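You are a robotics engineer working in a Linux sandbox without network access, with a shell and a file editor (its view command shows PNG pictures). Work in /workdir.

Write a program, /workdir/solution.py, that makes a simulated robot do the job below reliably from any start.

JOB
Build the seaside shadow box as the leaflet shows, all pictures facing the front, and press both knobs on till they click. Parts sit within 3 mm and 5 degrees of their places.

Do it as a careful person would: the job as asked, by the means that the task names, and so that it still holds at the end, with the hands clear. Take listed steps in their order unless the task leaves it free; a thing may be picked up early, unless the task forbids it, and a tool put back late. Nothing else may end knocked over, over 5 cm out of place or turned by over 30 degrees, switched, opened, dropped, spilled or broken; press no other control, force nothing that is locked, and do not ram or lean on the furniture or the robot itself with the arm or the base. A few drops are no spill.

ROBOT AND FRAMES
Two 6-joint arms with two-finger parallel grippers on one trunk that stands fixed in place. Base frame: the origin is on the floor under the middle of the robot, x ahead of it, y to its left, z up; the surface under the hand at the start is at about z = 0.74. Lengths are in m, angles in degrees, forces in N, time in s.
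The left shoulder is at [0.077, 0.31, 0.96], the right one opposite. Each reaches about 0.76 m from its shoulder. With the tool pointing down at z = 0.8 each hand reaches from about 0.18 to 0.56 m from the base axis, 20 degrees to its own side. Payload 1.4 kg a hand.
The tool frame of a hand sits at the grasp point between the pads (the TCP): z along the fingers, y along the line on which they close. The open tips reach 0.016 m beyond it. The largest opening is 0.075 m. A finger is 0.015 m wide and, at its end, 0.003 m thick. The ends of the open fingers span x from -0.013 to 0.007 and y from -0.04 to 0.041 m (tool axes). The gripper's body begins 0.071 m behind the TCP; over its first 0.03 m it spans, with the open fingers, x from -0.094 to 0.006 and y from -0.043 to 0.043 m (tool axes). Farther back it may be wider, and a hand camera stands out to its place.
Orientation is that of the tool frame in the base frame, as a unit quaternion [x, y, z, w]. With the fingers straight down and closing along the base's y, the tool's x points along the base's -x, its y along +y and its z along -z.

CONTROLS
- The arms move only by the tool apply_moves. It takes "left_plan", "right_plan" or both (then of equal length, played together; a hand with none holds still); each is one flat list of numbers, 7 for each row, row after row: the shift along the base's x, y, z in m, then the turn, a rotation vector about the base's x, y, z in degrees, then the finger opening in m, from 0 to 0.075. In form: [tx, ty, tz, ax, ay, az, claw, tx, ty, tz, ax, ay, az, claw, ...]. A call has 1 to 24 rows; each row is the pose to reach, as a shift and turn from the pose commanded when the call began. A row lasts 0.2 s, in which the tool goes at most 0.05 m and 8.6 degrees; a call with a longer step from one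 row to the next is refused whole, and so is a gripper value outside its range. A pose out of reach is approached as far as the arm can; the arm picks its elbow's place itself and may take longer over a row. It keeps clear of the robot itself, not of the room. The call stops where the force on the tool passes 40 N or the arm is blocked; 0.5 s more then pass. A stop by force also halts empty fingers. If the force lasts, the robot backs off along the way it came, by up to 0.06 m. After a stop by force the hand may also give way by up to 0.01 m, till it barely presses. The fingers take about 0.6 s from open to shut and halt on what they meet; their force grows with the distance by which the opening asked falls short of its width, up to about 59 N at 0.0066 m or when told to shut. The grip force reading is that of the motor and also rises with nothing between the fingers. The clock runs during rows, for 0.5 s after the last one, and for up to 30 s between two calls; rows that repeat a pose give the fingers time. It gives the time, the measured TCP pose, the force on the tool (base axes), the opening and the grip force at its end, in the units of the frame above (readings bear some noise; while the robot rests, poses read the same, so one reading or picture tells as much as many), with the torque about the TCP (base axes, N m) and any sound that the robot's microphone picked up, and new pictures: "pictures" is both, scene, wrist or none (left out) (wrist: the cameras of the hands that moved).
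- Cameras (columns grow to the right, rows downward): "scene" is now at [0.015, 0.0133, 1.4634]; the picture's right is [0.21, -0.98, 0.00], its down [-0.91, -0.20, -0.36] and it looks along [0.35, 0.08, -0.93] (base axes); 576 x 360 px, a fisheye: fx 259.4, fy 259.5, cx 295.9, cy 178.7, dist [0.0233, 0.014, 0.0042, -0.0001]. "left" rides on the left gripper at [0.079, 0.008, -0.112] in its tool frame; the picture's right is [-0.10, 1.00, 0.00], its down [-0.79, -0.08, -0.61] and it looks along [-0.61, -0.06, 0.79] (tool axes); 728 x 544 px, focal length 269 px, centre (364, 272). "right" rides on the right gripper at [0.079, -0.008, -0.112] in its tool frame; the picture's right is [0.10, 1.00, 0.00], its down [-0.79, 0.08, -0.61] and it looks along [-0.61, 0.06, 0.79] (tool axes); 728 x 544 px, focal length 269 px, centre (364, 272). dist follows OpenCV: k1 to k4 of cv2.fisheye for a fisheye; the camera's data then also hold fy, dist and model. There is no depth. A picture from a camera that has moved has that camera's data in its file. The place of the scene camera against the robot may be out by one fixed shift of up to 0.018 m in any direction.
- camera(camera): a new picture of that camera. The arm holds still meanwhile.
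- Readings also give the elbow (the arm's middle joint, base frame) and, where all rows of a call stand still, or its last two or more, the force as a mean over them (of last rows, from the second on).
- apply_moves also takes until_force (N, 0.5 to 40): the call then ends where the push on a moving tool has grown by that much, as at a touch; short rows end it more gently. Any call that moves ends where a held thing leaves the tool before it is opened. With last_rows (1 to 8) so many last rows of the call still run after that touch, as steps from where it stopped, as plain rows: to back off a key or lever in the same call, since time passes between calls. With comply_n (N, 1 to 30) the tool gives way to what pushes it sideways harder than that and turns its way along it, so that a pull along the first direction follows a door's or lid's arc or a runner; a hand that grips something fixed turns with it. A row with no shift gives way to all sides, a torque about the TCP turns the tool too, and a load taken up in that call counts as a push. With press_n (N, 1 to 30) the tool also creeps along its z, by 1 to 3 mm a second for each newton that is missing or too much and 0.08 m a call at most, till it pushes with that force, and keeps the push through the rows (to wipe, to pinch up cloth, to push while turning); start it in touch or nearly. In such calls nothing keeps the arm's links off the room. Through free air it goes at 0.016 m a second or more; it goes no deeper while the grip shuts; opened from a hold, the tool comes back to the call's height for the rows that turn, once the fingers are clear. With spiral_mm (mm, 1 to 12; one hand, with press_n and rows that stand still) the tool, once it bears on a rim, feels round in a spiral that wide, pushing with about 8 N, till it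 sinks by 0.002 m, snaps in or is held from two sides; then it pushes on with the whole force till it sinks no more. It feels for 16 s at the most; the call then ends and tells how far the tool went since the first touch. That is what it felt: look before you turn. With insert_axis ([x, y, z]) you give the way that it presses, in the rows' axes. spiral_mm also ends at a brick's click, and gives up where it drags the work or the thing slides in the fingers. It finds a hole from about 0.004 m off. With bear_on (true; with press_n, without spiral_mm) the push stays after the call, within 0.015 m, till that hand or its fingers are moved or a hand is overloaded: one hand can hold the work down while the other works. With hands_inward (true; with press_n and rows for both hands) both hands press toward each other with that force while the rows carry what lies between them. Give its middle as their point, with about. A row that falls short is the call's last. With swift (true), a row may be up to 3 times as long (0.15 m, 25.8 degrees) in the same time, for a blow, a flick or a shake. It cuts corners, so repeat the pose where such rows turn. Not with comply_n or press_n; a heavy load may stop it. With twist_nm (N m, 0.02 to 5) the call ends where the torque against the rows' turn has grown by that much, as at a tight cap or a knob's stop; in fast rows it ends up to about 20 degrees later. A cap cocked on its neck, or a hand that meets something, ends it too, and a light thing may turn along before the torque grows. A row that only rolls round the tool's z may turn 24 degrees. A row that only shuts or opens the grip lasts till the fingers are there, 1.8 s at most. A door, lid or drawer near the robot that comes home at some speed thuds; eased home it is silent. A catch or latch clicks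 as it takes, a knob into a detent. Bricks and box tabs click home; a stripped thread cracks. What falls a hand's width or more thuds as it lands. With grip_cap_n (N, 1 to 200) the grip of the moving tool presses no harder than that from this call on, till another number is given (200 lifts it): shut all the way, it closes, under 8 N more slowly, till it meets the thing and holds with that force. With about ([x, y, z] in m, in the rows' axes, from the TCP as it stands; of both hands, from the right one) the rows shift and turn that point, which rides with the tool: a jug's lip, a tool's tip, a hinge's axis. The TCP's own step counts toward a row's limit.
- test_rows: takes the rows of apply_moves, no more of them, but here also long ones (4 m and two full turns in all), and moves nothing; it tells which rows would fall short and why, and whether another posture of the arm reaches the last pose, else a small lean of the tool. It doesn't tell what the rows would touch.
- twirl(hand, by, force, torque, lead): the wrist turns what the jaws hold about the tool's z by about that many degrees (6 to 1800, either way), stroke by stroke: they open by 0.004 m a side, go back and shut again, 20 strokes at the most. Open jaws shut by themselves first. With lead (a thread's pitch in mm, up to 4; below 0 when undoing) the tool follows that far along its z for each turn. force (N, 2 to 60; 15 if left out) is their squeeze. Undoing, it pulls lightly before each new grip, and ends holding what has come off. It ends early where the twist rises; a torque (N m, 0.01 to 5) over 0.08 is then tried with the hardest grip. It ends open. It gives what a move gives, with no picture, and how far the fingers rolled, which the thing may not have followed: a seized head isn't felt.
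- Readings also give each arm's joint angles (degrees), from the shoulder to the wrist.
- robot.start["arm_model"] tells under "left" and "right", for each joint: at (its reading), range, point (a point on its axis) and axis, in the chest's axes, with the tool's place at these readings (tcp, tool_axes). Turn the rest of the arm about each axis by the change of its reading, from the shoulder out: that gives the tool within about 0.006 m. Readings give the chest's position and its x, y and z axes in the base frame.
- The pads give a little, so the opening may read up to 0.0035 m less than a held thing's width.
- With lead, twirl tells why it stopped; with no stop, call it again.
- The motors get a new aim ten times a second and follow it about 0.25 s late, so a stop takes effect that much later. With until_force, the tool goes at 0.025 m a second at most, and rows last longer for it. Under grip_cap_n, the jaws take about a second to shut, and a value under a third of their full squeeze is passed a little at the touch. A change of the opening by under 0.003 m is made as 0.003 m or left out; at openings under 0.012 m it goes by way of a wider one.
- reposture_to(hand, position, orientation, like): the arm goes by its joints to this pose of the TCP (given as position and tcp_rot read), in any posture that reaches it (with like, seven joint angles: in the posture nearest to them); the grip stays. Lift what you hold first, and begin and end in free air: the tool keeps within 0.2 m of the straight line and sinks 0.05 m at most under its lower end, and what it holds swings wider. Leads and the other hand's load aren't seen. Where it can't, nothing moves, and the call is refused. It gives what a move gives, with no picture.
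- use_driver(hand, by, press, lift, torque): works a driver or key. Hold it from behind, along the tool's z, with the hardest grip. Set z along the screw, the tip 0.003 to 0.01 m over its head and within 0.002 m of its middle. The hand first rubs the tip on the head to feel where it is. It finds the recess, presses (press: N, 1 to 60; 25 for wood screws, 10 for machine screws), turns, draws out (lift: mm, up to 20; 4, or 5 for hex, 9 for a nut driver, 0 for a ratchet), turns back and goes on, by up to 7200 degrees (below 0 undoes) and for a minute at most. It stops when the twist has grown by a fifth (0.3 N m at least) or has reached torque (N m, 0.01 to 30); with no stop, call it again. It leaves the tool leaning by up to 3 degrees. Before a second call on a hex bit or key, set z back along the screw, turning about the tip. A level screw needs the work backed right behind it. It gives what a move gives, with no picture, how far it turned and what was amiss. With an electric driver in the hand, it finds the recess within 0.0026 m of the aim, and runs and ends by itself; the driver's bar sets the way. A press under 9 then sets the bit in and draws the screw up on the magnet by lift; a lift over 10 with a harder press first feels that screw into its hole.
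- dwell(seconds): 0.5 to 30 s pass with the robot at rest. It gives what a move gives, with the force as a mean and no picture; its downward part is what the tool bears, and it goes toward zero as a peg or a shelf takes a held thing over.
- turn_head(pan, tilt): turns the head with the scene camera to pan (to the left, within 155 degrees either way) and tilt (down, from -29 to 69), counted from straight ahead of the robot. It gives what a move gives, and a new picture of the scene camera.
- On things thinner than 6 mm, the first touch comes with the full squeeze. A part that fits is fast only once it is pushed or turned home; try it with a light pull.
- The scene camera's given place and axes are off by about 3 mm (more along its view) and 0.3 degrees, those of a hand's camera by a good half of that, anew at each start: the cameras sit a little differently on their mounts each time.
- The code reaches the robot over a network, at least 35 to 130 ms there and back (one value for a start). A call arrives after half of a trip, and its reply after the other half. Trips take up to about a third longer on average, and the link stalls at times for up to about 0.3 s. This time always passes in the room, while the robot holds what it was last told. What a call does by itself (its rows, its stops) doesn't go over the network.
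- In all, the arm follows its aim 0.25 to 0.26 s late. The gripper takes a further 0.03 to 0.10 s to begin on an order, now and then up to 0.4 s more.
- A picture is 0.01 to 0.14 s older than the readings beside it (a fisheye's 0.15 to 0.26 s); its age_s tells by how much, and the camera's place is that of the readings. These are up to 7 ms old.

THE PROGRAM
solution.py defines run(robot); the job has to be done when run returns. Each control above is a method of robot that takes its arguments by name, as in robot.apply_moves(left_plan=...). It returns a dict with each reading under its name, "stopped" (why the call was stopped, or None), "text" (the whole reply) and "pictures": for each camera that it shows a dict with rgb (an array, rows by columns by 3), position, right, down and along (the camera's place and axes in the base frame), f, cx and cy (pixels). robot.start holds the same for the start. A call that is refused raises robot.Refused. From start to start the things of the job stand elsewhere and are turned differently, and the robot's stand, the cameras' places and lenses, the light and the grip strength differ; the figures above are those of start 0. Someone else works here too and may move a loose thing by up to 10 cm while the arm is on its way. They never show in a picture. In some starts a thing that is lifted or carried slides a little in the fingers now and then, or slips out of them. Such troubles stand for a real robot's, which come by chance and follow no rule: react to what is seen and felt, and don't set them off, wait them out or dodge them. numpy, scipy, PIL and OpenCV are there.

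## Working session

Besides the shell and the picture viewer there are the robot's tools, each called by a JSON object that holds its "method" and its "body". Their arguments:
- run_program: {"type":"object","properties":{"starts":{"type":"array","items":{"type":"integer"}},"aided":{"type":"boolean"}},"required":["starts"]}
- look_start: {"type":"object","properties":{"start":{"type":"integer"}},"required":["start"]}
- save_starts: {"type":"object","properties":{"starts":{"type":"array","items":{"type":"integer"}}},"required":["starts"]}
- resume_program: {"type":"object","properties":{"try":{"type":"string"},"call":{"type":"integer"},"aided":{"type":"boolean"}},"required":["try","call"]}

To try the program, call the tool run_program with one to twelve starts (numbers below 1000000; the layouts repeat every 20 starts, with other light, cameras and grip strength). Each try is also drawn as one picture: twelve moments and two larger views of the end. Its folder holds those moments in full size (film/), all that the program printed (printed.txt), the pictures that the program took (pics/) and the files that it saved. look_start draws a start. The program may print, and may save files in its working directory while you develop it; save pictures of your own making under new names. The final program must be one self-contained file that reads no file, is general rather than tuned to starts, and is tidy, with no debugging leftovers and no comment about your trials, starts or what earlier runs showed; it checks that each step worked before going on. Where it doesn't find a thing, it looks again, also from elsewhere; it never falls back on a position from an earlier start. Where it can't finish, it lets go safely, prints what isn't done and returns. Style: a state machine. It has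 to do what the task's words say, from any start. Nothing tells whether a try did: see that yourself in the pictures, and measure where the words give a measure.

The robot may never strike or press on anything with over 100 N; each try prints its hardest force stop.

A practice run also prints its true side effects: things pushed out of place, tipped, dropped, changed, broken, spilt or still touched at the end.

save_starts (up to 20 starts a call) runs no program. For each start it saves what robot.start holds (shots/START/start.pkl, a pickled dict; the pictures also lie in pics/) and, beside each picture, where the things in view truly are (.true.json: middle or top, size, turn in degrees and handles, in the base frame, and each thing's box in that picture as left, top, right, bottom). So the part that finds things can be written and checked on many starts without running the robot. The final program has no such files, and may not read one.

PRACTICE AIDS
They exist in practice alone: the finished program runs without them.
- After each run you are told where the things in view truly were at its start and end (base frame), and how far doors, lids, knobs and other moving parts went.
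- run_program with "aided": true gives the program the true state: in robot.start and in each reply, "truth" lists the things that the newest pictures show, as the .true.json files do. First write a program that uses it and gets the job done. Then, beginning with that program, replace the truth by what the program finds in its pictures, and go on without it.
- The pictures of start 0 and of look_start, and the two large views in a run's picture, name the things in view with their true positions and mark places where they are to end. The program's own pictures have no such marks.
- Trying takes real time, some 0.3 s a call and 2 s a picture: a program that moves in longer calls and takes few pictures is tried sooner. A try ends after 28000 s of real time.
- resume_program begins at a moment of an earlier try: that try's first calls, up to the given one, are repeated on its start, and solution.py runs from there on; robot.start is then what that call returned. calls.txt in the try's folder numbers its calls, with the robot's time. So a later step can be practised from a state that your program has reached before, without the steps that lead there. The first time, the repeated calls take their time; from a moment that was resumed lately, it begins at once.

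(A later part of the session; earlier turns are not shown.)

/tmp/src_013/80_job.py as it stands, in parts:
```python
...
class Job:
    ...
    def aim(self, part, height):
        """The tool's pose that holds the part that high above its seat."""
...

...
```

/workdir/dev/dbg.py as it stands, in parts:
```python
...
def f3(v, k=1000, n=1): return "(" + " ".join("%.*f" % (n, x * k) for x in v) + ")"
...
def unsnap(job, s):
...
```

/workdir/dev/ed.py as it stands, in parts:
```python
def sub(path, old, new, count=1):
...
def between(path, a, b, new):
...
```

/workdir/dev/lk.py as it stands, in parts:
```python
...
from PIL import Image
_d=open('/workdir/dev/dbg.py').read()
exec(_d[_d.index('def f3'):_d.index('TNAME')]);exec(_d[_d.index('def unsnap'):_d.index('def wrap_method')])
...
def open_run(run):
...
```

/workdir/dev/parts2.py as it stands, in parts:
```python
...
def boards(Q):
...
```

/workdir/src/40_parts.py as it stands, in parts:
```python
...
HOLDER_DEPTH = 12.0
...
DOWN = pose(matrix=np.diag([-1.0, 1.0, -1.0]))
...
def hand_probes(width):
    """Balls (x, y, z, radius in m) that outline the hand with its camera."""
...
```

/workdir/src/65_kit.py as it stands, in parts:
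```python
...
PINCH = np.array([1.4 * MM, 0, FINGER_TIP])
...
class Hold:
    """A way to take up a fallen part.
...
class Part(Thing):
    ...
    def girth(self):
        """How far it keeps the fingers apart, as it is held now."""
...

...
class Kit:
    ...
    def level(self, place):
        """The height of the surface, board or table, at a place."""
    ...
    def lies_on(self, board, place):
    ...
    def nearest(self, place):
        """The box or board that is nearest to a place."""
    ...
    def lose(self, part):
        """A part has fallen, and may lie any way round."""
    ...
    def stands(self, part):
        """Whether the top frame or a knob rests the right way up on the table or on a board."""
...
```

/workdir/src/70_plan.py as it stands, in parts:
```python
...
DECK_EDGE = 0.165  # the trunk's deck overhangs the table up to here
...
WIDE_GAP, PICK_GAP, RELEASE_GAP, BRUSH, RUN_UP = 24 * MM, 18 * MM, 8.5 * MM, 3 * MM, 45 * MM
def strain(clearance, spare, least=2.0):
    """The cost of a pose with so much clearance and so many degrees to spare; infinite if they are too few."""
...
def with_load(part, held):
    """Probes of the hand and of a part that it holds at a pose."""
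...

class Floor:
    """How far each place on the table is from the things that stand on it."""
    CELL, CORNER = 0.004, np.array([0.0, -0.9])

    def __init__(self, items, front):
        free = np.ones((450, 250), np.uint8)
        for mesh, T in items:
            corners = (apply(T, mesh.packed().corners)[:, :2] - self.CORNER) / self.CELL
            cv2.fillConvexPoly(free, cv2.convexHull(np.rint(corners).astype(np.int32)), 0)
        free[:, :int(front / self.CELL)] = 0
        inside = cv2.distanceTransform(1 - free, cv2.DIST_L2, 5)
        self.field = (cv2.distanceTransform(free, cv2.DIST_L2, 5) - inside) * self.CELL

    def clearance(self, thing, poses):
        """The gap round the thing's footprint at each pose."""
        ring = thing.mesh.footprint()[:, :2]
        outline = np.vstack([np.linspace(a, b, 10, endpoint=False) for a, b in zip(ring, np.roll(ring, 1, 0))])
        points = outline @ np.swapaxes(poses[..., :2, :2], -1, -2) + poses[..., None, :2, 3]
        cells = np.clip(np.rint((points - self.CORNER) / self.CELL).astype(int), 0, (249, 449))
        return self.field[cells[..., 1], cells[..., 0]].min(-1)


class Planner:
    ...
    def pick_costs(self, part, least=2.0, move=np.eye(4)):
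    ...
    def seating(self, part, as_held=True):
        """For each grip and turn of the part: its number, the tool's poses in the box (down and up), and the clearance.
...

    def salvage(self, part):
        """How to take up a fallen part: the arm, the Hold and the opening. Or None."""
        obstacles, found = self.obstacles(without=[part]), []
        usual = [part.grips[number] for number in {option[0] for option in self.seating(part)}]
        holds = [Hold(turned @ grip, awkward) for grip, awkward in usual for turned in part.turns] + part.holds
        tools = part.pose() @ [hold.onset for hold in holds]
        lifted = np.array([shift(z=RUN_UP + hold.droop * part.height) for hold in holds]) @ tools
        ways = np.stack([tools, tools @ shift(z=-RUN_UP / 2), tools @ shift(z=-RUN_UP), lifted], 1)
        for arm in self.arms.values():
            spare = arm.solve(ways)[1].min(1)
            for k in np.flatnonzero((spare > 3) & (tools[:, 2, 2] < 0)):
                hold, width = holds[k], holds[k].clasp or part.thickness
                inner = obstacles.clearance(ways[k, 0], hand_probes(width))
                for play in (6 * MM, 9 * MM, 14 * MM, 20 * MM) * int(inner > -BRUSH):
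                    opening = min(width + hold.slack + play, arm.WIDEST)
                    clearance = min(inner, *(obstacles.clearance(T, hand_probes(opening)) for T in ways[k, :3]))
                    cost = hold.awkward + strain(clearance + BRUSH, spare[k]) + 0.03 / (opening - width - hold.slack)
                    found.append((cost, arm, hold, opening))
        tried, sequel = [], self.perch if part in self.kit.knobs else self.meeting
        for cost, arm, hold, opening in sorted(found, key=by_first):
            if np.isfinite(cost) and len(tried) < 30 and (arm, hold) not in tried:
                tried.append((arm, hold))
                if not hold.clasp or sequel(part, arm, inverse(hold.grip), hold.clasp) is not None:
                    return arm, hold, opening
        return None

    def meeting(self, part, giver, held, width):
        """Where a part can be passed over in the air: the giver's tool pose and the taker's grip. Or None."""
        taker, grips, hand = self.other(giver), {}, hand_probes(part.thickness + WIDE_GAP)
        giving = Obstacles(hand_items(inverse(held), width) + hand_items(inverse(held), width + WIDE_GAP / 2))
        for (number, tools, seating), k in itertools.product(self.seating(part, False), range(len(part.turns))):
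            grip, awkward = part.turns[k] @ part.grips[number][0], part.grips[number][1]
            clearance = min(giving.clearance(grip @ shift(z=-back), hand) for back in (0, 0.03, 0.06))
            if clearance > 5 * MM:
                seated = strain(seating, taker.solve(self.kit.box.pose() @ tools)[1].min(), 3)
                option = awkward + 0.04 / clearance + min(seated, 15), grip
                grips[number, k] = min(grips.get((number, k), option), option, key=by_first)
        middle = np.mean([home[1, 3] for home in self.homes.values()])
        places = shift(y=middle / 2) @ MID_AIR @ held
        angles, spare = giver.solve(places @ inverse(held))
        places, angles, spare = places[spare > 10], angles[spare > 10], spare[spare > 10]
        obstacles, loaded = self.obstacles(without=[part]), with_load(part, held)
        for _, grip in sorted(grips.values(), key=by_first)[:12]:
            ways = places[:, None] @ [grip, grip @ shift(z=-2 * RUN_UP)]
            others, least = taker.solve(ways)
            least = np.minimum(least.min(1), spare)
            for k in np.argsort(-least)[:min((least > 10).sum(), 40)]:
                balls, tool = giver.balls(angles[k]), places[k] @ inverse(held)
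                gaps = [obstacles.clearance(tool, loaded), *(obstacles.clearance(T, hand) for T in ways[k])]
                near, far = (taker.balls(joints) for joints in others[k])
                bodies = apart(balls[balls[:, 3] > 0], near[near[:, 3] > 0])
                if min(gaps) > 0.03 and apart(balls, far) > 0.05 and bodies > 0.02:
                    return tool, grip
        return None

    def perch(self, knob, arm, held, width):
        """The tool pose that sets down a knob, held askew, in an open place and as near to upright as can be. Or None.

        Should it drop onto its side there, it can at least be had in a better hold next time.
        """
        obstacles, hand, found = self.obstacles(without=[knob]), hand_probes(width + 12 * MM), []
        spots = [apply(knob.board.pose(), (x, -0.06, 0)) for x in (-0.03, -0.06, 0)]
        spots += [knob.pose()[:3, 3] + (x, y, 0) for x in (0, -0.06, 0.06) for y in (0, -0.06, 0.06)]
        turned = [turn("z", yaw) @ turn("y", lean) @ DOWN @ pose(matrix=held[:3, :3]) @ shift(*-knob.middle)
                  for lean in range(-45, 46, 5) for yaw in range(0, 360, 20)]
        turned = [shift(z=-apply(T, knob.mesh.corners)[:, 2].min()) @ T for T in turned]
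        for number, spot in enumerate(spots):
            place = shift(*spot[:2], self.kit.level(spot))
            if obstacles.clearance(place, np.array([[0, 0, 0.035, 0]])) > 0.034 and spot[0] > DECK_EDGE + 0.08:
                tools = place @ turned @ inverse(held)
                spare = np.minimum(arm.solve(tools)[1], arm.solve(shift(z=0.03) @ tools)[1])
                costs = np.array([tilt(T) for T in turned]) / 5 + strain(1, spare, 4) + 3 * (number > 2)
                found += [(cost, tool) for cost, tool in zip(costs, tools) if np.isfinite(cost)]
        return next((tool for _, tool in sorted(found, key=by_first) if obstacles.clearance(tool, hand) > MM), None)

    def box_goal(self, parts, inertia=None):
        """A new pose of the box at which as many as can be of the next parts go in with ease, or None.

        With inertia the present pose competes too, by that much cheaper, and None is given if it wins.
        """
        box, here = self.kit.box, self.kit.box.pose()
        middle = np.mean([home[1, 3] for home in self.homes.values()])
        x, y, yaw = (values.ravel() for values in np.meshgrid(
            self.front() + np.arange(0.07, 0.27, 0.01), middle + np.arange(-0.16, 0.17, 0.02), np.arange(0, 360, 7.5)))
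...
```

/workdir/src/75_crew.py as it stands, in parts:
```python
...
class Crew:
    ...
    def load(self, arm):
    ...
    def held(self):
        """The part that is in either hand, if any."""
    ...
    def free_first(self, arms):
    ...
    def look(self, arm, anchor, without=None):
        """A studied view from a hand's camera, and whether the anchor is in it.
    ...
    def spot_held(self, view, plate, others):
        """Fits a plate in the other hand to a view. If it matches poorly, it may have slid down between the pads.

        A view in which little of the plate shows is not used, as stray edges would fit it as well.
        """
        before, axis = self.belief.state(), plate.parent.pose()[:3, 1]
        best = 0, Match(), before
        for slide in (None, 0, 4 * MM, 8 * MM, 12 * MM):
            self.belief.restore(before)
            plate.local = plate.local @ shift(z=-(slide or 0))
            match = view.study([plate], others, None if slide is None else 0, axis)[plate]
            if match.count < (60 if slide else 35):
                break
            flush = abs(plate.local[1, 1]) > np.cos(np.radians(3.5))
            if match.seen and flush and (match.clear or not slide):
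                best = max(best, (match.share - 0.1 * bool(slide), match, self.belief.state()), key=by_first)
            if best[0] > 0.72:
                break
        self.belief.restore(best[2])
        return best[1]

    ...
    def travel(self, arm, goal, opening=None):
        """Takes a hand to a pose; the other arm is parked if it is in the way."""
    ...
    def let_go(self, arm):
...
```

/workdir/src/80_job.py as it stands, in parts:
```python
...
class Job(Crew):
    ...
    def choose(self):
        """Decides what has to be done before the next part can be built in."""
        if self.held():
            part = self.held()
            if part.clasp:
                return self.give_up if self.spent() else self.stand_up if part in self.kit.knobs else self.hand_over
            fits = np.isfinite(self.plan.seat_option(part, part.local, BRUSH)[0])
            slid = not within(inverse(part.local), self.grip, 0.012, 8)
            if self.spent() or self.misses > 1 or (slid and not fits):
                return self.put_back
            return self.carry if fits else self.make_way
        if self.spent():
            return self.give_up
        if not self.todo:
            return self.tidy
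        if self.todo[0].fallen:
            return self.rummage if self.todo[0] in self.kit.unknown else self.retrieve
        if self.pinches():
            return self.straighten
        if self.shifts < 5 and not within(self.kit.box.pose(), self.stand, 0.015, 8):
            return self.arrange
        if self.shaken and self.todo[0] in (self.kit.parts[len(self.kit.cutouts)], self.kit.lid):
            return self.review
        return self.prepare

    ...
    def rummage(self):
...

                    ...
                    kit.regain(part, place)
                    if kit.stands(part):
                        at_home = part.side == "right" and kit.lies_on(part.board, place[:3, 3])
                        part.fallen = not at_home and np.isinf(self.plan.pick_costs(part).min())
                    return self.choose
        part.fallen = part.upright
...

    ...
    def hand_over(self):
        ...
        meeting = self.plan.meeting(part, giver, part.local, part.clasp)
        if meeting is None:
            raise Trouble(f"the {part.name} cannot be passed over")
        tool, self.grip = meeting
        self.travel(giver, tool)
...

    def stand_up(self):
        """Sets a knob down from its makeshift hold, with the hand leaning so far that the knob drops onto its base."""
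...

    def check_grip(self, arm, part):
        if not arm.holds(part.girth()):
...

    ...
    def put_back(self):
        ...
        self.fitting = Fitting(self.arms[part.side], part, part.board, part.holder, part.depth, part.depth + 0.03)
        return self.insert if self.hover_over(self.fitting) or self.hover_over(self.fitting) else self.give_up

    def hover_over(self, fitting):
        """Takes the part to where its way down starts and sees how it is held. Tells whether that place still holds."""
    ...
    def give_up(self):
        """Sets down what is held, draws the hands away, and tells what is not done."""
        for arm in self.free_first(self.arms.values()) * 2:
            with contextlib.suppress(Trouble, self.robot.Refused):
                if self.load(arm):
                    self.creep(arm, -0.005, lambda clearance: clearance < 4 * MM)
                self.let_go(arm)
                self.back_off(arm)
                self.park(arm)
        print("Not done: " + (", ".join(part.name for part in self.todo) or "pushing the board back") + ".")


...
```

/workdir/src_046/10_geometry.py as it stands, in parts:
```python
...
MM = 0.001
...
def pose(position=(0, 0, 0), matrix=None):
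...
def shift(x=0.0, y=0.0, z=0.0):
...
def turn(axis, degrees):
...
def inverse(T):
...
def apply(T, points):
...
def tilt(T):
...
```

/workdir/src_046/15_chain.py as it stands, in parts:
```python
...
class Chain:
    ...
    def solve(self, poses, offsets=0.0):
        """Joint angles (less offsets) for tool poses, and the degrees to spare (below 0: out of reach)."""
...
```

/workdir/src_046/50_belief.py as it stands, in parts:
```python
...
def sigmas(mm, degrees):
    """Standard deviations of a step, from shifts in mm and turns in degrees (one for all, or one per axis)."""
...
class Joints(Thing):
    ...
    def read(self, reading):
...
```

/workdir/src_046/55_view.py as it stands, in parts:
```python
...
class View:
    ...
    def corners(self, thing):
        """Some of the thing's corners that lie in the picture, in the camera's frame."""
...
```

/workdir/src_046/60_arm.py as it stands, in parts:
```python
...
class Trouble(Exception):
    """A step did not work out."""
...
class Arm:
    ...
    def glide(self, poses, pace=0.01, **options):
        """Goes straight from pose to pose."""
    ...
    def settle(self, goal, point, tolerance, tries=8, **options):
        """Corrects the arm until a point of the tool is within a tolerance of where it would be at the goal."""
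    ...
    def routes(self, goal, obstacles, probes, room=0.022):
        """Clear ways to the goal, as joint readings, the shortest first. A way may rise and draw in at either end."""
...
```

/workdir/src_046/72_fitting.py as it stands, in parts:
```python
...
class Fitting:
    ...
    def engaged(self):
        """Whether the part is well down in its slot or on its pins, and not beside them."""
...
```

View /workdir/v/a.png

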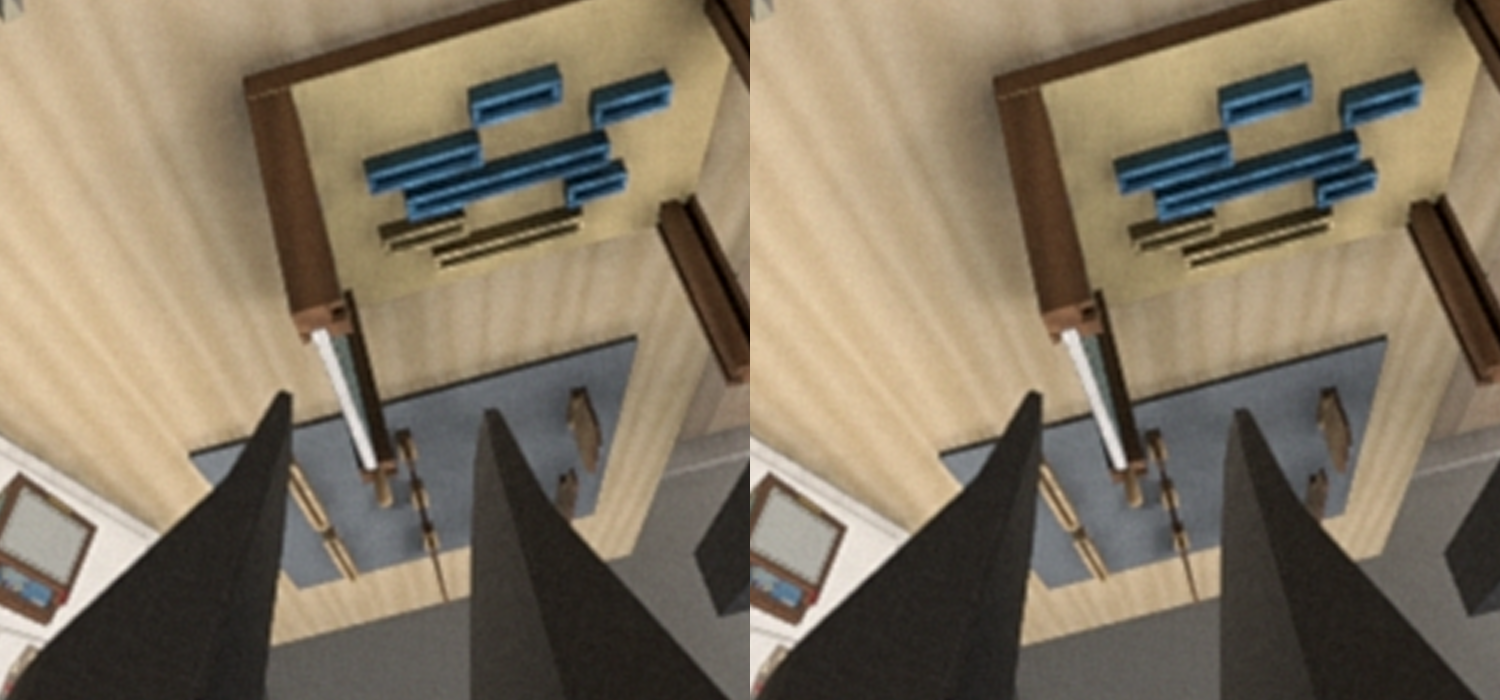

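```bash
cd /workdir && cp -r src src_047 && cat > /tmp/e5.py <<'EOF'
exec(open('/workdir/dev/ed.py').read())
sub('75_crew.py','            if best[0] > 0.72:\n','            if best[0] > (0.97 if slide is None else 0.72):\n')
between('70_plan.py','    def salvage(self','    def meeting(','''    def salvage(self, part):
        """How to take up a fallen part: the arm, the Hold and the opening. Or None.

        It is best if the part ends up with the arm on the side of its board.
        """
        obstacles, found, knob = self.obstacles(without=[part]), [], part in self.kit.knobs
        usual = [part.grips[number] for number in {option[0] for option in self.seating(part)}]
        holds = [Hold(turned @ grip, awkward) for grip, awkward in usual for turned in part.turns] + part.holds
        tools = part.pose() @ [hold.onset for hold in holds]
        lifted = np.array([shift(z=RUN_UP + hold.droop * part.height) for hold in holds]) @ tools
        ways = np.stack([tools, tools @ shift(z=-RUN_UP / 2), tools @ shift(z=-RUN_UP), lifted], 1)
        for arm in self.arms.values():
            spare, own = arm.solve(ways)[1].min(1), part.board is self.kit.boards[arm.side]
            for k in np.flatnonzero((spare > 3) & (tools[:, 2, 2] < 0)):
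                hold, width, options = holds[k], holds[k].clasp or part.thickness, []
                inner = obstacles.clearance(ways[k, 0], hand_probes(width))
                for play in (6 * MM, 9 * MM, 14 * MM, 20 * MM) * int(inner > -BRUSH):
                    opening = min(width + hold.slack + play, arm.WIDEST)
                    clearance = min(inner, *(obstacles.clearance(T, hand_probes(opening)) for T in ways[k, :3]))
                    cost = strain(clearance + BRUSH, spare[k]) + 0.03 / (opening - width - hold.slack)
                    options.append((cost + hold.awkward + 3 * (own == bool(hold.clasp and not knob)), opening))
                cost, opening = min(options, default=(np.inf, 0))
                found += [(cost, arm, hold, opening, ways[k, 2])] * int(np.isfinite(cost))
        sequels = [self.meeting] * (not knob) + [self.perch] * (not part.upright)
        for sequel, (_, arm, hold, opening, start) in itertools.product(sequels, sorted(found, key=by_first)[:30]):
            if not hold.clasp or sequel(part, arm, inverse(hold.grip), hold.clasp) is not None:
                if any(arm.routes(start, self.obstacles(), hand_probes(opening))):
                    return arm, hold, opening
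        return None

''')
sub('70_plan.py','''                option = awkward + 0.04 / clearance + min(seated, 15), grip
                grips[number, k] = min(grips.get((number, k), option), option, key=by_first)
''','''                if np.isfinite(seated) or part.upright or taker.side == "right":
                    option = awkward + 0.04 / clearance + min(seated, 15), grip
                    grips[number, k] = min(grips.get((number, k), option), option, key=by_first)
''')
between('70_plan.py','    def perch(self','    def box_goal(','''    def perch(self, part, arm, held, width):
        """The tool pose that sets a held part down in an open place, as near to upright as can be. Or None.

        Should a knob drop onto its side there, it can at least be had in a better hold next time.
        """
        obstacles, knob, found = self.obstacles(without=[part]), part in self.kit.knobs, []
        probes = np.vstack([with_load(part, held), hand_probes(width + 12 * MM)])
        turned = LEANINGS @ pose(matrix=held[:3, :3]) @ shift(*-part.middle)
        turned[:, 2, 3] -= (turned[:, 2, :3] @ part.mesh.corners.T).min(1) + turned[:, 2, 3]
        tilts = np.degrees(np.arccos(np.clip(turned[:, 2, 2], -1, 1)))
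        for board, x, y in itertools.product(self.kit.boards.values(), (-0.03, -0.07, 0.01, 0.08, -0.19, 0.19), (0, 1)):
            spot = apply(board.pose(), (x, 0.05 * y - 0.06, 0))
            place = shift(*spot[:2], self.kit.level(spot) + (0 if knob else HOLDER_DEPTH * MM))
            if obstacles.clearance(place, np.array([[0, 0, 0.035, 0]])) > 0.034 and spot[0] > DECK_EDGE + 0.07:
                tools = place @ turned @ inverse(held)
                ways = np.stack([tools, shift(z=0.03) @ tools, tools @ shift(z=-RUN_UP)], 1)
                costs = tilts / 5 + strain(1, arm.solve(ways)[1].min(1), 4) + 3 * (not self.kit.lies_on(part.board, spot))
                found += [(cost, tool) for cost, tool in zip(costs, tools) if np.isfinite(cost)]
        tools = (tool for _, tool in sorted(found, key=by_first)[:3000])
        return next((tool for tool in tools if obstacles.clearance(shift(z=2 * MM) @ tool, probes) > 1.5 * MM), None)

''')
sub('70_plan.py','''

class Floor:''','''LEANINGS = np.array([turn("z", azimuth) @ turn("y", lean) @ turn("z", roll) @ DOWN
                     for azimuth in range(0, 360, 20) for lean in range(0, 66, 5) for roll in range(0, 360, 90)])


class Floor:''')
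sub('80_job.py','self.stand_up if part','self.set_down if part')
between('80_job.py','    def stand_up(self):','    def check_grip(','''    def set_down(self):
        """Sets the held part down in an open place. The hand leans so that a knob or the top frame ends upright."""
        part = self.held()
        arm = self.arms[part.side]
        tool = self.plan.perch(part, arm, part.local, part.girth())
        if tool is None:
            raise Trouble(f"there is no place to set the {part.name} down")
        self.travel(arm, shift(z=0.03) @ tool)
        self.look(arm, self.kit.nearest(tool[:3, 3]))
        self.check_grip(arm, part)
        arm.glide([shift(z=4 * MM) @ tool], pace=0.005)
        arm.settle(shift(z=MM) @ tool, PINCH, sigmas((4, 4, 1), 3), 3)
        self.let_go(arm)
        self.kit.lose(part)
        arm.glide([arm.pose() @ shift(z=-RUN_UP)], pace=0.006)
        return self.choose

''')
sub('80_job.py','''        if meeting is None:
            raise Trouble(f"the {part.name} cannot be passed over")
''','''        if meeting is None:
            return self.set_down
''')
sub('80_job.py','''        return self.insert if self.hover_over(self.fitting) or self.hover_over(self.fitting) else self.give_up
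''','''        if self.fitting.arm.solve([self.fitting.aim(0), self.fitting.aim(self.fitting.hover)])[1].min() < 0:
            return self.set_down
        return self.insert if self.hover_over(self.fitting) or self.hover_over(self.fitting) else self.give_up
''')
sub('80_job.py','''        for arm in self.free_first(self.arms.values()) * 2:
            with contextlib.suppress(Trouble, self.robot.Refused):
                if self.load(arm):
''','''        with contextlib.suppress(Trouble, self.robot.Refused):
            if self.held() and not (self.fitting and self.fitting.part is self.held() and self.fitting.engaged()):
                self.set_down()
        for arm in self.free_first(self.arms.values()) * 2:
            with contextlib.suppress(Trouble, self.robot.Refused):
                if self.load(arm):
''')
sub('80_job.py','''                    if kit.stands(part):
                        at_home = part.side == "right" and kit.lies_on(part.board, place[:3, 3])
                        part.fallen = not at_home and np.isinf(self.plan.pick_costs(part).min())
''','''                    if kit.stands(part):
                        part.side, at_home = "right", kit.lies_on(part.board, place[:3, 3])
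                        part.fallen = not at_home and np.isinf(self.plan.pick_costs(part).min())
''')
sub('/workdir/dev/dbg.py','stand_up','set_down')
EOF
python3 /tmp/e5.py; awk 'length>120' src/*.py; grep -n "HOLDER_DEPTH" src/40_parts.py | head -3; sed -n '/def solve/,/^$/p' src/15_chain.py; cat > /tmp/t.py <<'EOF'
exec(open('/workdir/dev/lk.py').read().split("if __name__")[0])
import time
for run,calls in (('047_start246',(224,)),('047_start244',(325,429,450)),('047_start247',(251,350)),('047_start242',(344,459))):
    job,S=open_run(run);pl=job.plan
    for s in S['states']:
        if s['state']=='retrieve' and s['call'] in calls:
            unsnap(job,s);p=job.todo[0];t0=time.time();r=pl.salvage(p);t1=time.time()
            print(run,s['call'],p.name,'tilt %.0f'%tilt(p.pose()),r and (r[0].side,f3(apply(r[1].grip,PINCH),1000,0),'z'+f3(r[1].grip[:3,2],1,2),r[1].clasp,'%.3f'%r[2]),'%.1fs'%(t1-t0))
            if r:
                h=inverse(r[1].grip);T=pl.perch(p,r[0],h,r[1].clasp);m=pl.meeting(p,r[0],h,r[1].clasp) if p is job.kit.lid else None
                print('    perch',T is not None and (f3(T[:3,3],1,3),f3(T[:3,2],1,2),'tilt %.0f'%tilt(T@h)),'meeting',m is not None,'%.1fs'%(time.time()-t1))
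job,S=open_run('047_start246');pl=job.plan
s=[s for s in S['states'] if s['state']=='put_back'][0];unsnap(job,s);p=job.held();T=pl.perch(p,job.arms[p.side],p.local,p.girth());print(p.side,T is not None and (f3(T[:3,3],1,3),f3(T[:3,2],1,2),'tilt %.0f'%tilt(T@p.local)))
job,S=open_run('046_start231');pl=job.plan
for s in S['states']:
  if s['state']=='carry':
    unsnap(job,s);p=job.held();t0=time.time();T=pl.perch(p,job.arms[p.side],p.local,p.girth());print(p.name,p.side,T is not None and (f3(T[:3,3],1,3),f3(T[:3,2],1,2),'tilt %.0f'%tilt(T@p.local)),'%.1fs'%(time.time()-t0))
EOF
python3 /tmp/t.py
```

```text
                costs = tilts / 5 + strain(1, arm.solve(ways)[1].min(1), 4) + 3 * (not self.kit.lies_on(part.board, spot))
172:HOLDER_DEPTH = 12.0
    def solve(self, poses, offsets=0.0):
        """Joint angles (less offsets) for tool poses, and the degrees to spare (below 0: out of reach)."""
        poses = np.asarray(poses)
        swivel, hinge, _, _, bend, roll = self.axes
        base, shoulder, elbow, knuckle = self.points[:4]
        wrist = self.to_wrist(poses)
        first = swing(swivel, self.wrist - base, wrist)
        back = spins(swivel, -first)
        rest = back @ poses[..., :3, :3] @ self.tool[:3, :3].T
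        pointing = rest @ roll
        a, b = hinge @ roll, hinge @ np.cross(bend, roll)
        fifth = np.sign(b) * (np.arcsin(np.clip(pointing @ hinge, -1, 1)) - np.arcsin(a))
        pitch = swing(hinge, spins(bend, fifth) @ roll, pointing)
        sixth = swing(roll, bend, spins(bend, -fifth) @ spins(hinge, -pitch) @ rest @ bend)
        span = (back @ wrist[..., None])[..., 0] + base - spins(hinge, pitch) @ (self.wrist - knuckle) - shoulder
        upper, fore = elbow - shoulder, knuckle - elbow
        sizes = np.linalg.norm(upper), np.linalg.norm(fore)
        cosine = ((span ** 2).sum(-1) - sizes[0] ** 2 - sizes[1] ** 2) / (2 * sizes[0] * sizes[1])
        third = np.arccos(np.clip(cosine, -1, 1)) - swing(hinge, upper, fore)
        second = swing(hinge, upper + spins(hinge, third) @ fore, span)
        angles = np.stack([first, second, third, pitch - second - third, fifth, sixth], -1)
        middle, half = self.limits.mean(1), np.ptp(self.limits, axis=1) / 2
        away = wrap(self.rest + np.degrees(angles) - offsets - middle)
        spare = (half - np.maximum(np.abs(away), np.abs(away + offsets))).min(-1)
        return middle + away, np.minimum(spare, np.minimum((0.97 - cosine) * 100, (self.radius(poses) - 0.13) * 200))

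047_start246 224 top frame tilt 84 ('left', '(-78 26 5)', 'z(-0.00 -0.34 0.94)', 0.02, '0.040') 0.6s
    perch ('(0.326 -0.366 0.855)', '(0.16 -0.89 -0.42)', 'tilt 95') meeting True 0.2s
047_start244 325 front knob tilt 179 ('right', '(0 0 9)', 'z(0.59 -0.00 0.81)', 0.018000000000000002, '0.038') 6.3s
    perch ('(0.390 -0.303 0.768)', '(0.11 -0.63 -0.77)', 'tilt 104') meeting False 0.2s
047_start244 429 front knob tilt 89 ('right', '(-0 -4 8)', 'z(-0.00 -1.00 -0.00)', 0.018000000000000002, '0.038') 0.7s
    perch ('(0.387 -0.158 0.767)', '(0.63 -0.53 -0.57)', 'tilt 35') meeting False 0.1s
047_start244 450 front knob tilt 89 ('right', '(-0 -2 8)', 'z(-0.23 -0.85 -0.47)', 0.018000000000000002, '0.038') 0.9s
    perch ('(0.386 -0.157 0.766)', '(0.63 -0.53 -0.57)', 'tilt 7') meeting False 0.1s
047_start247 251 top frame tilt 78 ('left', '(-55 -49 3)', 'z(0.00 1.00 -0.00)', 0.0058, '0.026') 0.7s
    perch ('(0.329 -0.307 0.815)', '(0.45 -0.78 -0.42)', 'tilt 25') meeting True 0.3s
047_start247 350 front knob tilt 179 ('right', '(0 1 8)', 'z(0.00 0.81 0.59)', 0.018000000000000002, '0.038') 16.0s
    perch ('(0.264 -0.471 0.767)', '(0.49 0.41 -0.77)', 'tilt 86') meeting False 0.2s
047_start242 344 front knob tilt 90 ('right', '(1 -3 8)', 'z(0.25 -0.95 0.17)', 0.018000000000000002, '0.038') 2.0s
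    perch ('(0.331 -0.488 0.769)', '(-0.04 -0.25 -0.97)', 'tilt 100') meeting False 0.8s
047_start242 459 back knob tilt 177 None 45.5s
left ('(0.423 0.331 0.780)', '(0.00 -0.00 -1.00)', 'tilt 0')
surf left ('(0.447 0.062 0.783)', '(0.20 -0.17 -0.97)', 'tilt 0') 0.1s
beach huts left ('(0.445 0.062 0.797)', '(0.20 -0.17 -0.97)', 'tilt 0') 0.0s
boat left ('(0.387 0.164 0.809)', '(0.20 0.17 -0.97)', 'tilt 0') 0.1s
wave left ('(0.377 0.315 0.794)', '(-0.00 0.00 -1.00)', 'tilt 0') 0.1s
pier left ('(0.377 0.225 0.812)', '(-0.00 0.00 -1.00)', 'tilt 0') 0.1s
lighthouse left ('(0.379 0.276 0.828)', '(0.00 -0.00 -1.00)', 'tilt 0') 0.1s
big wheel left ('(0.376 0.314 0.836)', '(-0.00 0.00 -1.00)', 'tilt 0') 0.1s
left side panel left ('(0.435 0.171 0.841)', '(0.24 -0.09 -0.97)', 'tilt 0') 0.1s
right side panel left ('(0.435 0.170 0.842)', '(0.24 -0.09 -0.97)', 'tilt 0') 0.1s
sky right ('(0.431 -0.426 0.844)', '(0.24 -0.09 -0.97)', 'tilt 0') 0.1s
pane right ('(0.432 -0.426 0.843)', '(0.24 -0.09 -0.97)', 'tilt 0') 0.1s
top frame right ('(0.383 -0.318 0.786)', '(0.00 0.00 -1.00)', 'tilt 0') 0.1s
top frame right ('(0.382 -0.359 0.785)', '(0.00 0.00 -1.00)', 'tilt 0') 0.1s
top frame right ('(0.380 -0.280 0.787)', '(0.00 -0.00 -1.00)', 'tilt 0') 0.1s
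front knob right ('(0.383 -0.428 0.771)', '(-0.00 0.00 -1.00)', 'tilt 0') 0.1s
front knob right ('(0.432 -0.423 0.771)', '(0.04 -0.25 -0.97)', 'tilt 0') 0.1s
front knob right ('(0.382 -0.429 0.768)', '(-0.00 -0.00 -1.00)', 'tilt 0') 0.1s
```

```bash
cd /workdir; ls; wc -l src/*.py; awk 'length>120 {print FILENAME": "FNR}' src/*.py; cat /tmp/t.py; diff -r src src_047
```

```text
__pycache__
build.sh
dev
final_040.py
lib0.py
mont.py
old
pics
runs
shots
solution.py
src
src_018
src_020
src_021
src_024
src_026
src_027
src_033
src_035
src_039
src_040
src_042
src_044
src_045
src_046
src_047
start0
tab.py
tab.txt
v
     9 src/00_head.py
   109 src/10_geometry.py
    76 src/15_chain.py
   170 src/20_render.py
   204 src/30_track.py
   283 src/40_parts.py
   137 src/50_belief.py
   216 src/55_view.py
   276 src/60_arm.py
   267 src/65_kit.py
    97 src/67_hunt.py
   434 src/70_plan.py
    89 src/72_fitting.py
   331 src/75_crew.py
   504 src/80_job.py
  3202 total
src/70_plan.py: 294
exec(open('/workdir/dev/lk.py').read().split("if __name__")[0])
import time
for run,calls in (('047_start246',(224,)),('047_start244',(325,429,450)),('047_start247',(251,350)),('047_start242',(344,459))):
    job,S=open_run(run);pl=job.plan
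    for s in S['states']:
        if s['state']=='retrieve' and s['call'] in calls:
            unsnap(job,s);p=job.todo[0];t0=time.time();r=pl.salvage(p);t1=time.time()
            print(run,s['call'],p.name,'tilt %.0f'%tilt(p.pose()),r and (r[0].side,f3(apply(r[1].grip,PINCH),1000,0),'z'+f3(r[1].grip[:3,2],1,2),r[1].clasp,'%.3f'%r[2]),'%.1fs'%(t1-t0))
            if r:
                h=inverse(r[1].grip);T=pl.perch(p,r[0],h,r[1].clasp);m=pl.meeting(p,r[0],h,r[1].clasp) if p is job.kit.lid else None
                print('    perch',T is not None and (f3(T[:3,3],1,3),f3(T[:3,2],1,2),'tilt %.0f'%tilt(T@h)),'meeting',m is not None,'%.1fs'%(time.time()-t1))
job,S=open_run('047_start246');pl=job.plan
s=[s for s in S['states'] if s['state']=='put_back'][0];unsnap(job,s);p=job.held();T=pl.perch(p,job.arms[p.side],p.local,p.girth());print(p.side,T is not None and (f3(T[:3,3],1,3),f3(T[:3,2],1,2),'tilt %.0f'%tilt(T@p.local)))
job,S=open_run('046_start231');pl=job.plan
for s in S['states']:
  if s['state']=='carry':
    unsnap(job,s);p=job.held();t0=time.time();T=pl.perch(p,job.arms[p.side],p.local,p.girth());print(p.name,p.side,T is not None and (f3(T[:3,3],1,3),f3(T[:3,2],1,2),'tilt %.0f'%tilt(T@p.local)),'%.1fs'%(time.time()-t0))
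diff -r src/70_plan.py src_047/70_plan.py
66,67d65
< LEANINGS = np.array([turn("z", azimuth) @ turn("y", lean) @ turn("z", roll) @ DOWN
<                      for azimuth in range(0, 360, 20) for lean in range(0, 66, 5) for roll in range(0, 360, 90)])
219,223c217,218
<         """How to take up a fallen part: the arm, the Hold and the opening. Or None.
< 
<         It is best if the part ends up with the arm on the side of its board.
<         """
<         obstacles, found, knob = self.obstacles(without=[part]), [], part in self.kit.knobs
---
>         """How to take up a fallen part: the arm, the Hold and the opening. Or None."""
>         obstacles, found = self.obstacles(without=[part]), []
230c225
<             spare, own = arm.solve(ways)[1].min(1), part.board is self.kit.boards[arm.side]
---
>             spare = arm.solve(ways)[1].min(1)
232c227
<                 hold, width, options = holds[k], holds[k].clasp or part.thickness, []
---
>                 hold, width = holds[k], holds[k].clasp or part.thickness
237,244c232,238
<                     cost = strain(clearance + BRUSH, spare[k]) + 0.03 / (opening - width - hold.slack)
<                     options.append((cost + hold.awkward + 3 * (own == bool(hold.clasp and not knob)), opening))
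<                 cost, opening = min(options, default=(np.inf, 0))
<                 found += [(cost, arm, hold, opening, ways[k, 2])] * int(np.isfinite(cost))
<         sequels = [self.meeting] * (not knob) + [self.perch] * (not part.upright)
<         for sequel, (_, arm, hold, opening, start) in itertools.product(sequels, sorted(found, key=by_first)[:30]):
<             if not hold.clasp or sequel(part, arm, inverse(hold.grip), hold.clasp) is not None:
<                 if any(arm.routes(start, self.obstacles(), hand_probes(opening))):
---
>                     cost = hold.awkward + strain(clearance + BRUSH, spare[k]) + 0.03 / (opening - width - hold.slack)
>                     found.append((cost, arm, hold, opening))
>         tried, sequel = [], self.perch if part in self.kit.knobs else self.meeting
>         for cost, arm, hold, opening in sorted(found, key=by_first):
>             if np.isfinite(cost) and len(tried) < 30 and (arm, hold) not in tried:
>                 tried.append((arm, hold))
>                 if not hold.clasp or sequel(part, arm, inverse(hold.grip), hold.clasp) is not None:
257,259c251,252
<                 if np.isfinite(seated) or part.upright or taker.side == "right":
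<                     option = awkward + 0.04 / clearance + min(seated, 15), grip
<                     grips[number, k] = min(grips.get((number, k), option), option, key=by_first)
---
>                 option = awkward + 0.04 / clearance + min(seated, 15), grip
>                 grips[number, k] = min(grips.get((number, k), option), option, key=by_first)
278,279c271,272
<     def perch(self, part, arm, held, width):
<         """The tool pose that sets a held part down in an open place, as near to upright as can be. Or None.
---
>     def perch(self, knob, arm, held, width):
>         """The tool pose that sets down a knob, held askew, in an open place and as near to upright as can be. Or None.
281c274
<         Should a knob drop onto its side there, it can at least be had in a better hold next time.
---
>         Should it drop onto its side there, it can at least be had in a better hold next time.
283,291c276,284
<         obstacles, knob, found = self.obstacles(without=[part]), part in self.kit.knobs, []
<         probes = np.vstack([with_load(part, held), hand_probes(width + 12 * MM)])
<         turned = LEANINGS @ pose(matrix=held[:3, :3]) @ shift(*-part.middle)
<         turned[:, 2, 3] -= (turned[:, 2, :3] @ part.mesh.corners.T).min(1) + turned[:, 2, 3]
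<         tilts = np.degrees(np.arccos(np.clip(turned[:, 2, 2], -1, 1)))
<         for board, x, y in itertools.product(self.kit.boards.values(), (-0.03, -0.07, 0.01, 0.08, -0.19, 0.19), (0, 1)):
<             spot = apply(board.pose(), (x, 0.05 * y - 0.06, 0))
<             place = shift(*spot[:2], self.kit.level(spot) + (0 if knob else HOLDER_DEPTH * MM))
<             if obstacles.clearance(place, np.array([[0, 0, 0.035, 0]])) > 0.034 and spot[0] > DECK_EDGE + 0.07:
---
>         obstacles, hand, found = self.obstacles(without=[knob]), hand_probes(width + 12 * MM), []
>         spots = [apply(knob.board.pose(), (x, -0.06, 0)) for x in (-0.03, -0.06, 0)]
>         spots += [knob.pose()[:3, 3] + (x, y, 0) for x in (0, -0.06, 0.06) for y in (0, -0.06, 0.06)]
>         turned = [turn("z", yaw) @ turn("y", lean) @ DOWN @ pose(matrix=held[:3, :3]) @ shift(*-knob.middle)
>                   for lean in range(-45, 46, 5) for yaw in range(0, 360, 20)]
>         turned = [shift(z=-apply(T, knob.mesh.corners)[:, 2].min()) @ T for T in turned]
>         for number, spot in enumerate(spots):
>             place = shift(*spot[:2], self.kit.level(spot))
>             if obstacles.clearance(place, np.array([[0, 0, 0.035, 0]])) > 0.034 and spot[0] > DECK_EDGE + 0.08:
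293,294c286,287
<                 ways = np.stack([tools, shift(z=0.03) @ tools, tools @ shift(z=-RUN_UP)], 1)
<                 costs = tilts / 5 + strain(1, arm.solve(ways)[1].min(1), 4) + 3 * (not self.kit.lies_on(part.board, spot))
---
>                 spare = np.minimum(arm.solve(tools)[1], arm.solve(shift(z=0.03) @ tools)[1])
>                 costs = np.array([tilt(T) for T in turned]) / 5 + strain(1, spare, 4) + 3 * (number > 2)
296,297c289
<         tools = (tool for _, tool in sorted(found, key=by_first)[:3000])
<         return next((tool for tool in tools if obstacles.clearance(shift(z=2 * MM) @ tool, probes) > 1.5 * MM), None)
---
>         return next((tool for _, tool in sorted(found, key=by_first) if obstacles.clearance(tool, hand) > MM), None)
diff -r src/75_crew.py src_047/75_crew.py
149c149
<             if best[0] > (0.97 if slide is None else 0.72):
---
>             if best[0] > 0.72:
diff -r src/80_job.py src_047/80_job.py
82c82
<                 return self.give_up if self.spent() else self.set_down if part in self.kit.knobs else self.hand_over
---
>                 return self.give_up if self.spent() else self.stand_up if part in self.kit.knobs else self.hand_over
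200c200
<                         part.side, at_home = "right", kit.lies_on(part.board, place[:3, 3])
---
>                         at_home = part.side == "right" and kit.lies_on(part.board, place[:3, 3])
231c231
<             return self.set_down
---
>             raise Trouble(f"the {part.name} cannot be passed over")
251,255c251,255
<     def set_down(self):
<         """Sets the held part down in an open place. The hand leans so that a knob or the top frame ends upright."""
<         part = self.held()
<         arm = self.arms[part.side]
<         tool = self.plan.perch(part, arm, part.local, part.girth())
---
>     def stand_up(self):
>         """Sets a knob down from its makeshift hold, with the hand leaning so far that the knob drops onto its base."""
>         knob = self.held()
>         arm = self.arms[knob.side]
>         tool = self.plan.perch(knob, arm, knob.local, knob.clasp)
257c257
<             raise Trouble(f"there is no place to set the {part.name} down")
---
>             raise Trouble(f"the {knob.name} cannot be stood up")
260c260
<         self.check_grip(arm, part)
---
>         self.check_grip(arm, knob)
264c264
<         self.kit.lose(part)
---
>         self.kit.lose(knob)
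289,290d288
<         if self.fitting.arm.solve([self.fitting.aim(0), self.fitting.aim(self.fitting.hover)])[1].min() < 0:
<             return self.set_down
490,492d487
<         with contextlib.suppress(Trouble, self.robot.Refused):
<             if self.held() and not (self.fitting and self.fitting.part is self.held() and self.fitting.engaged()):
<                 self.set_down()
```

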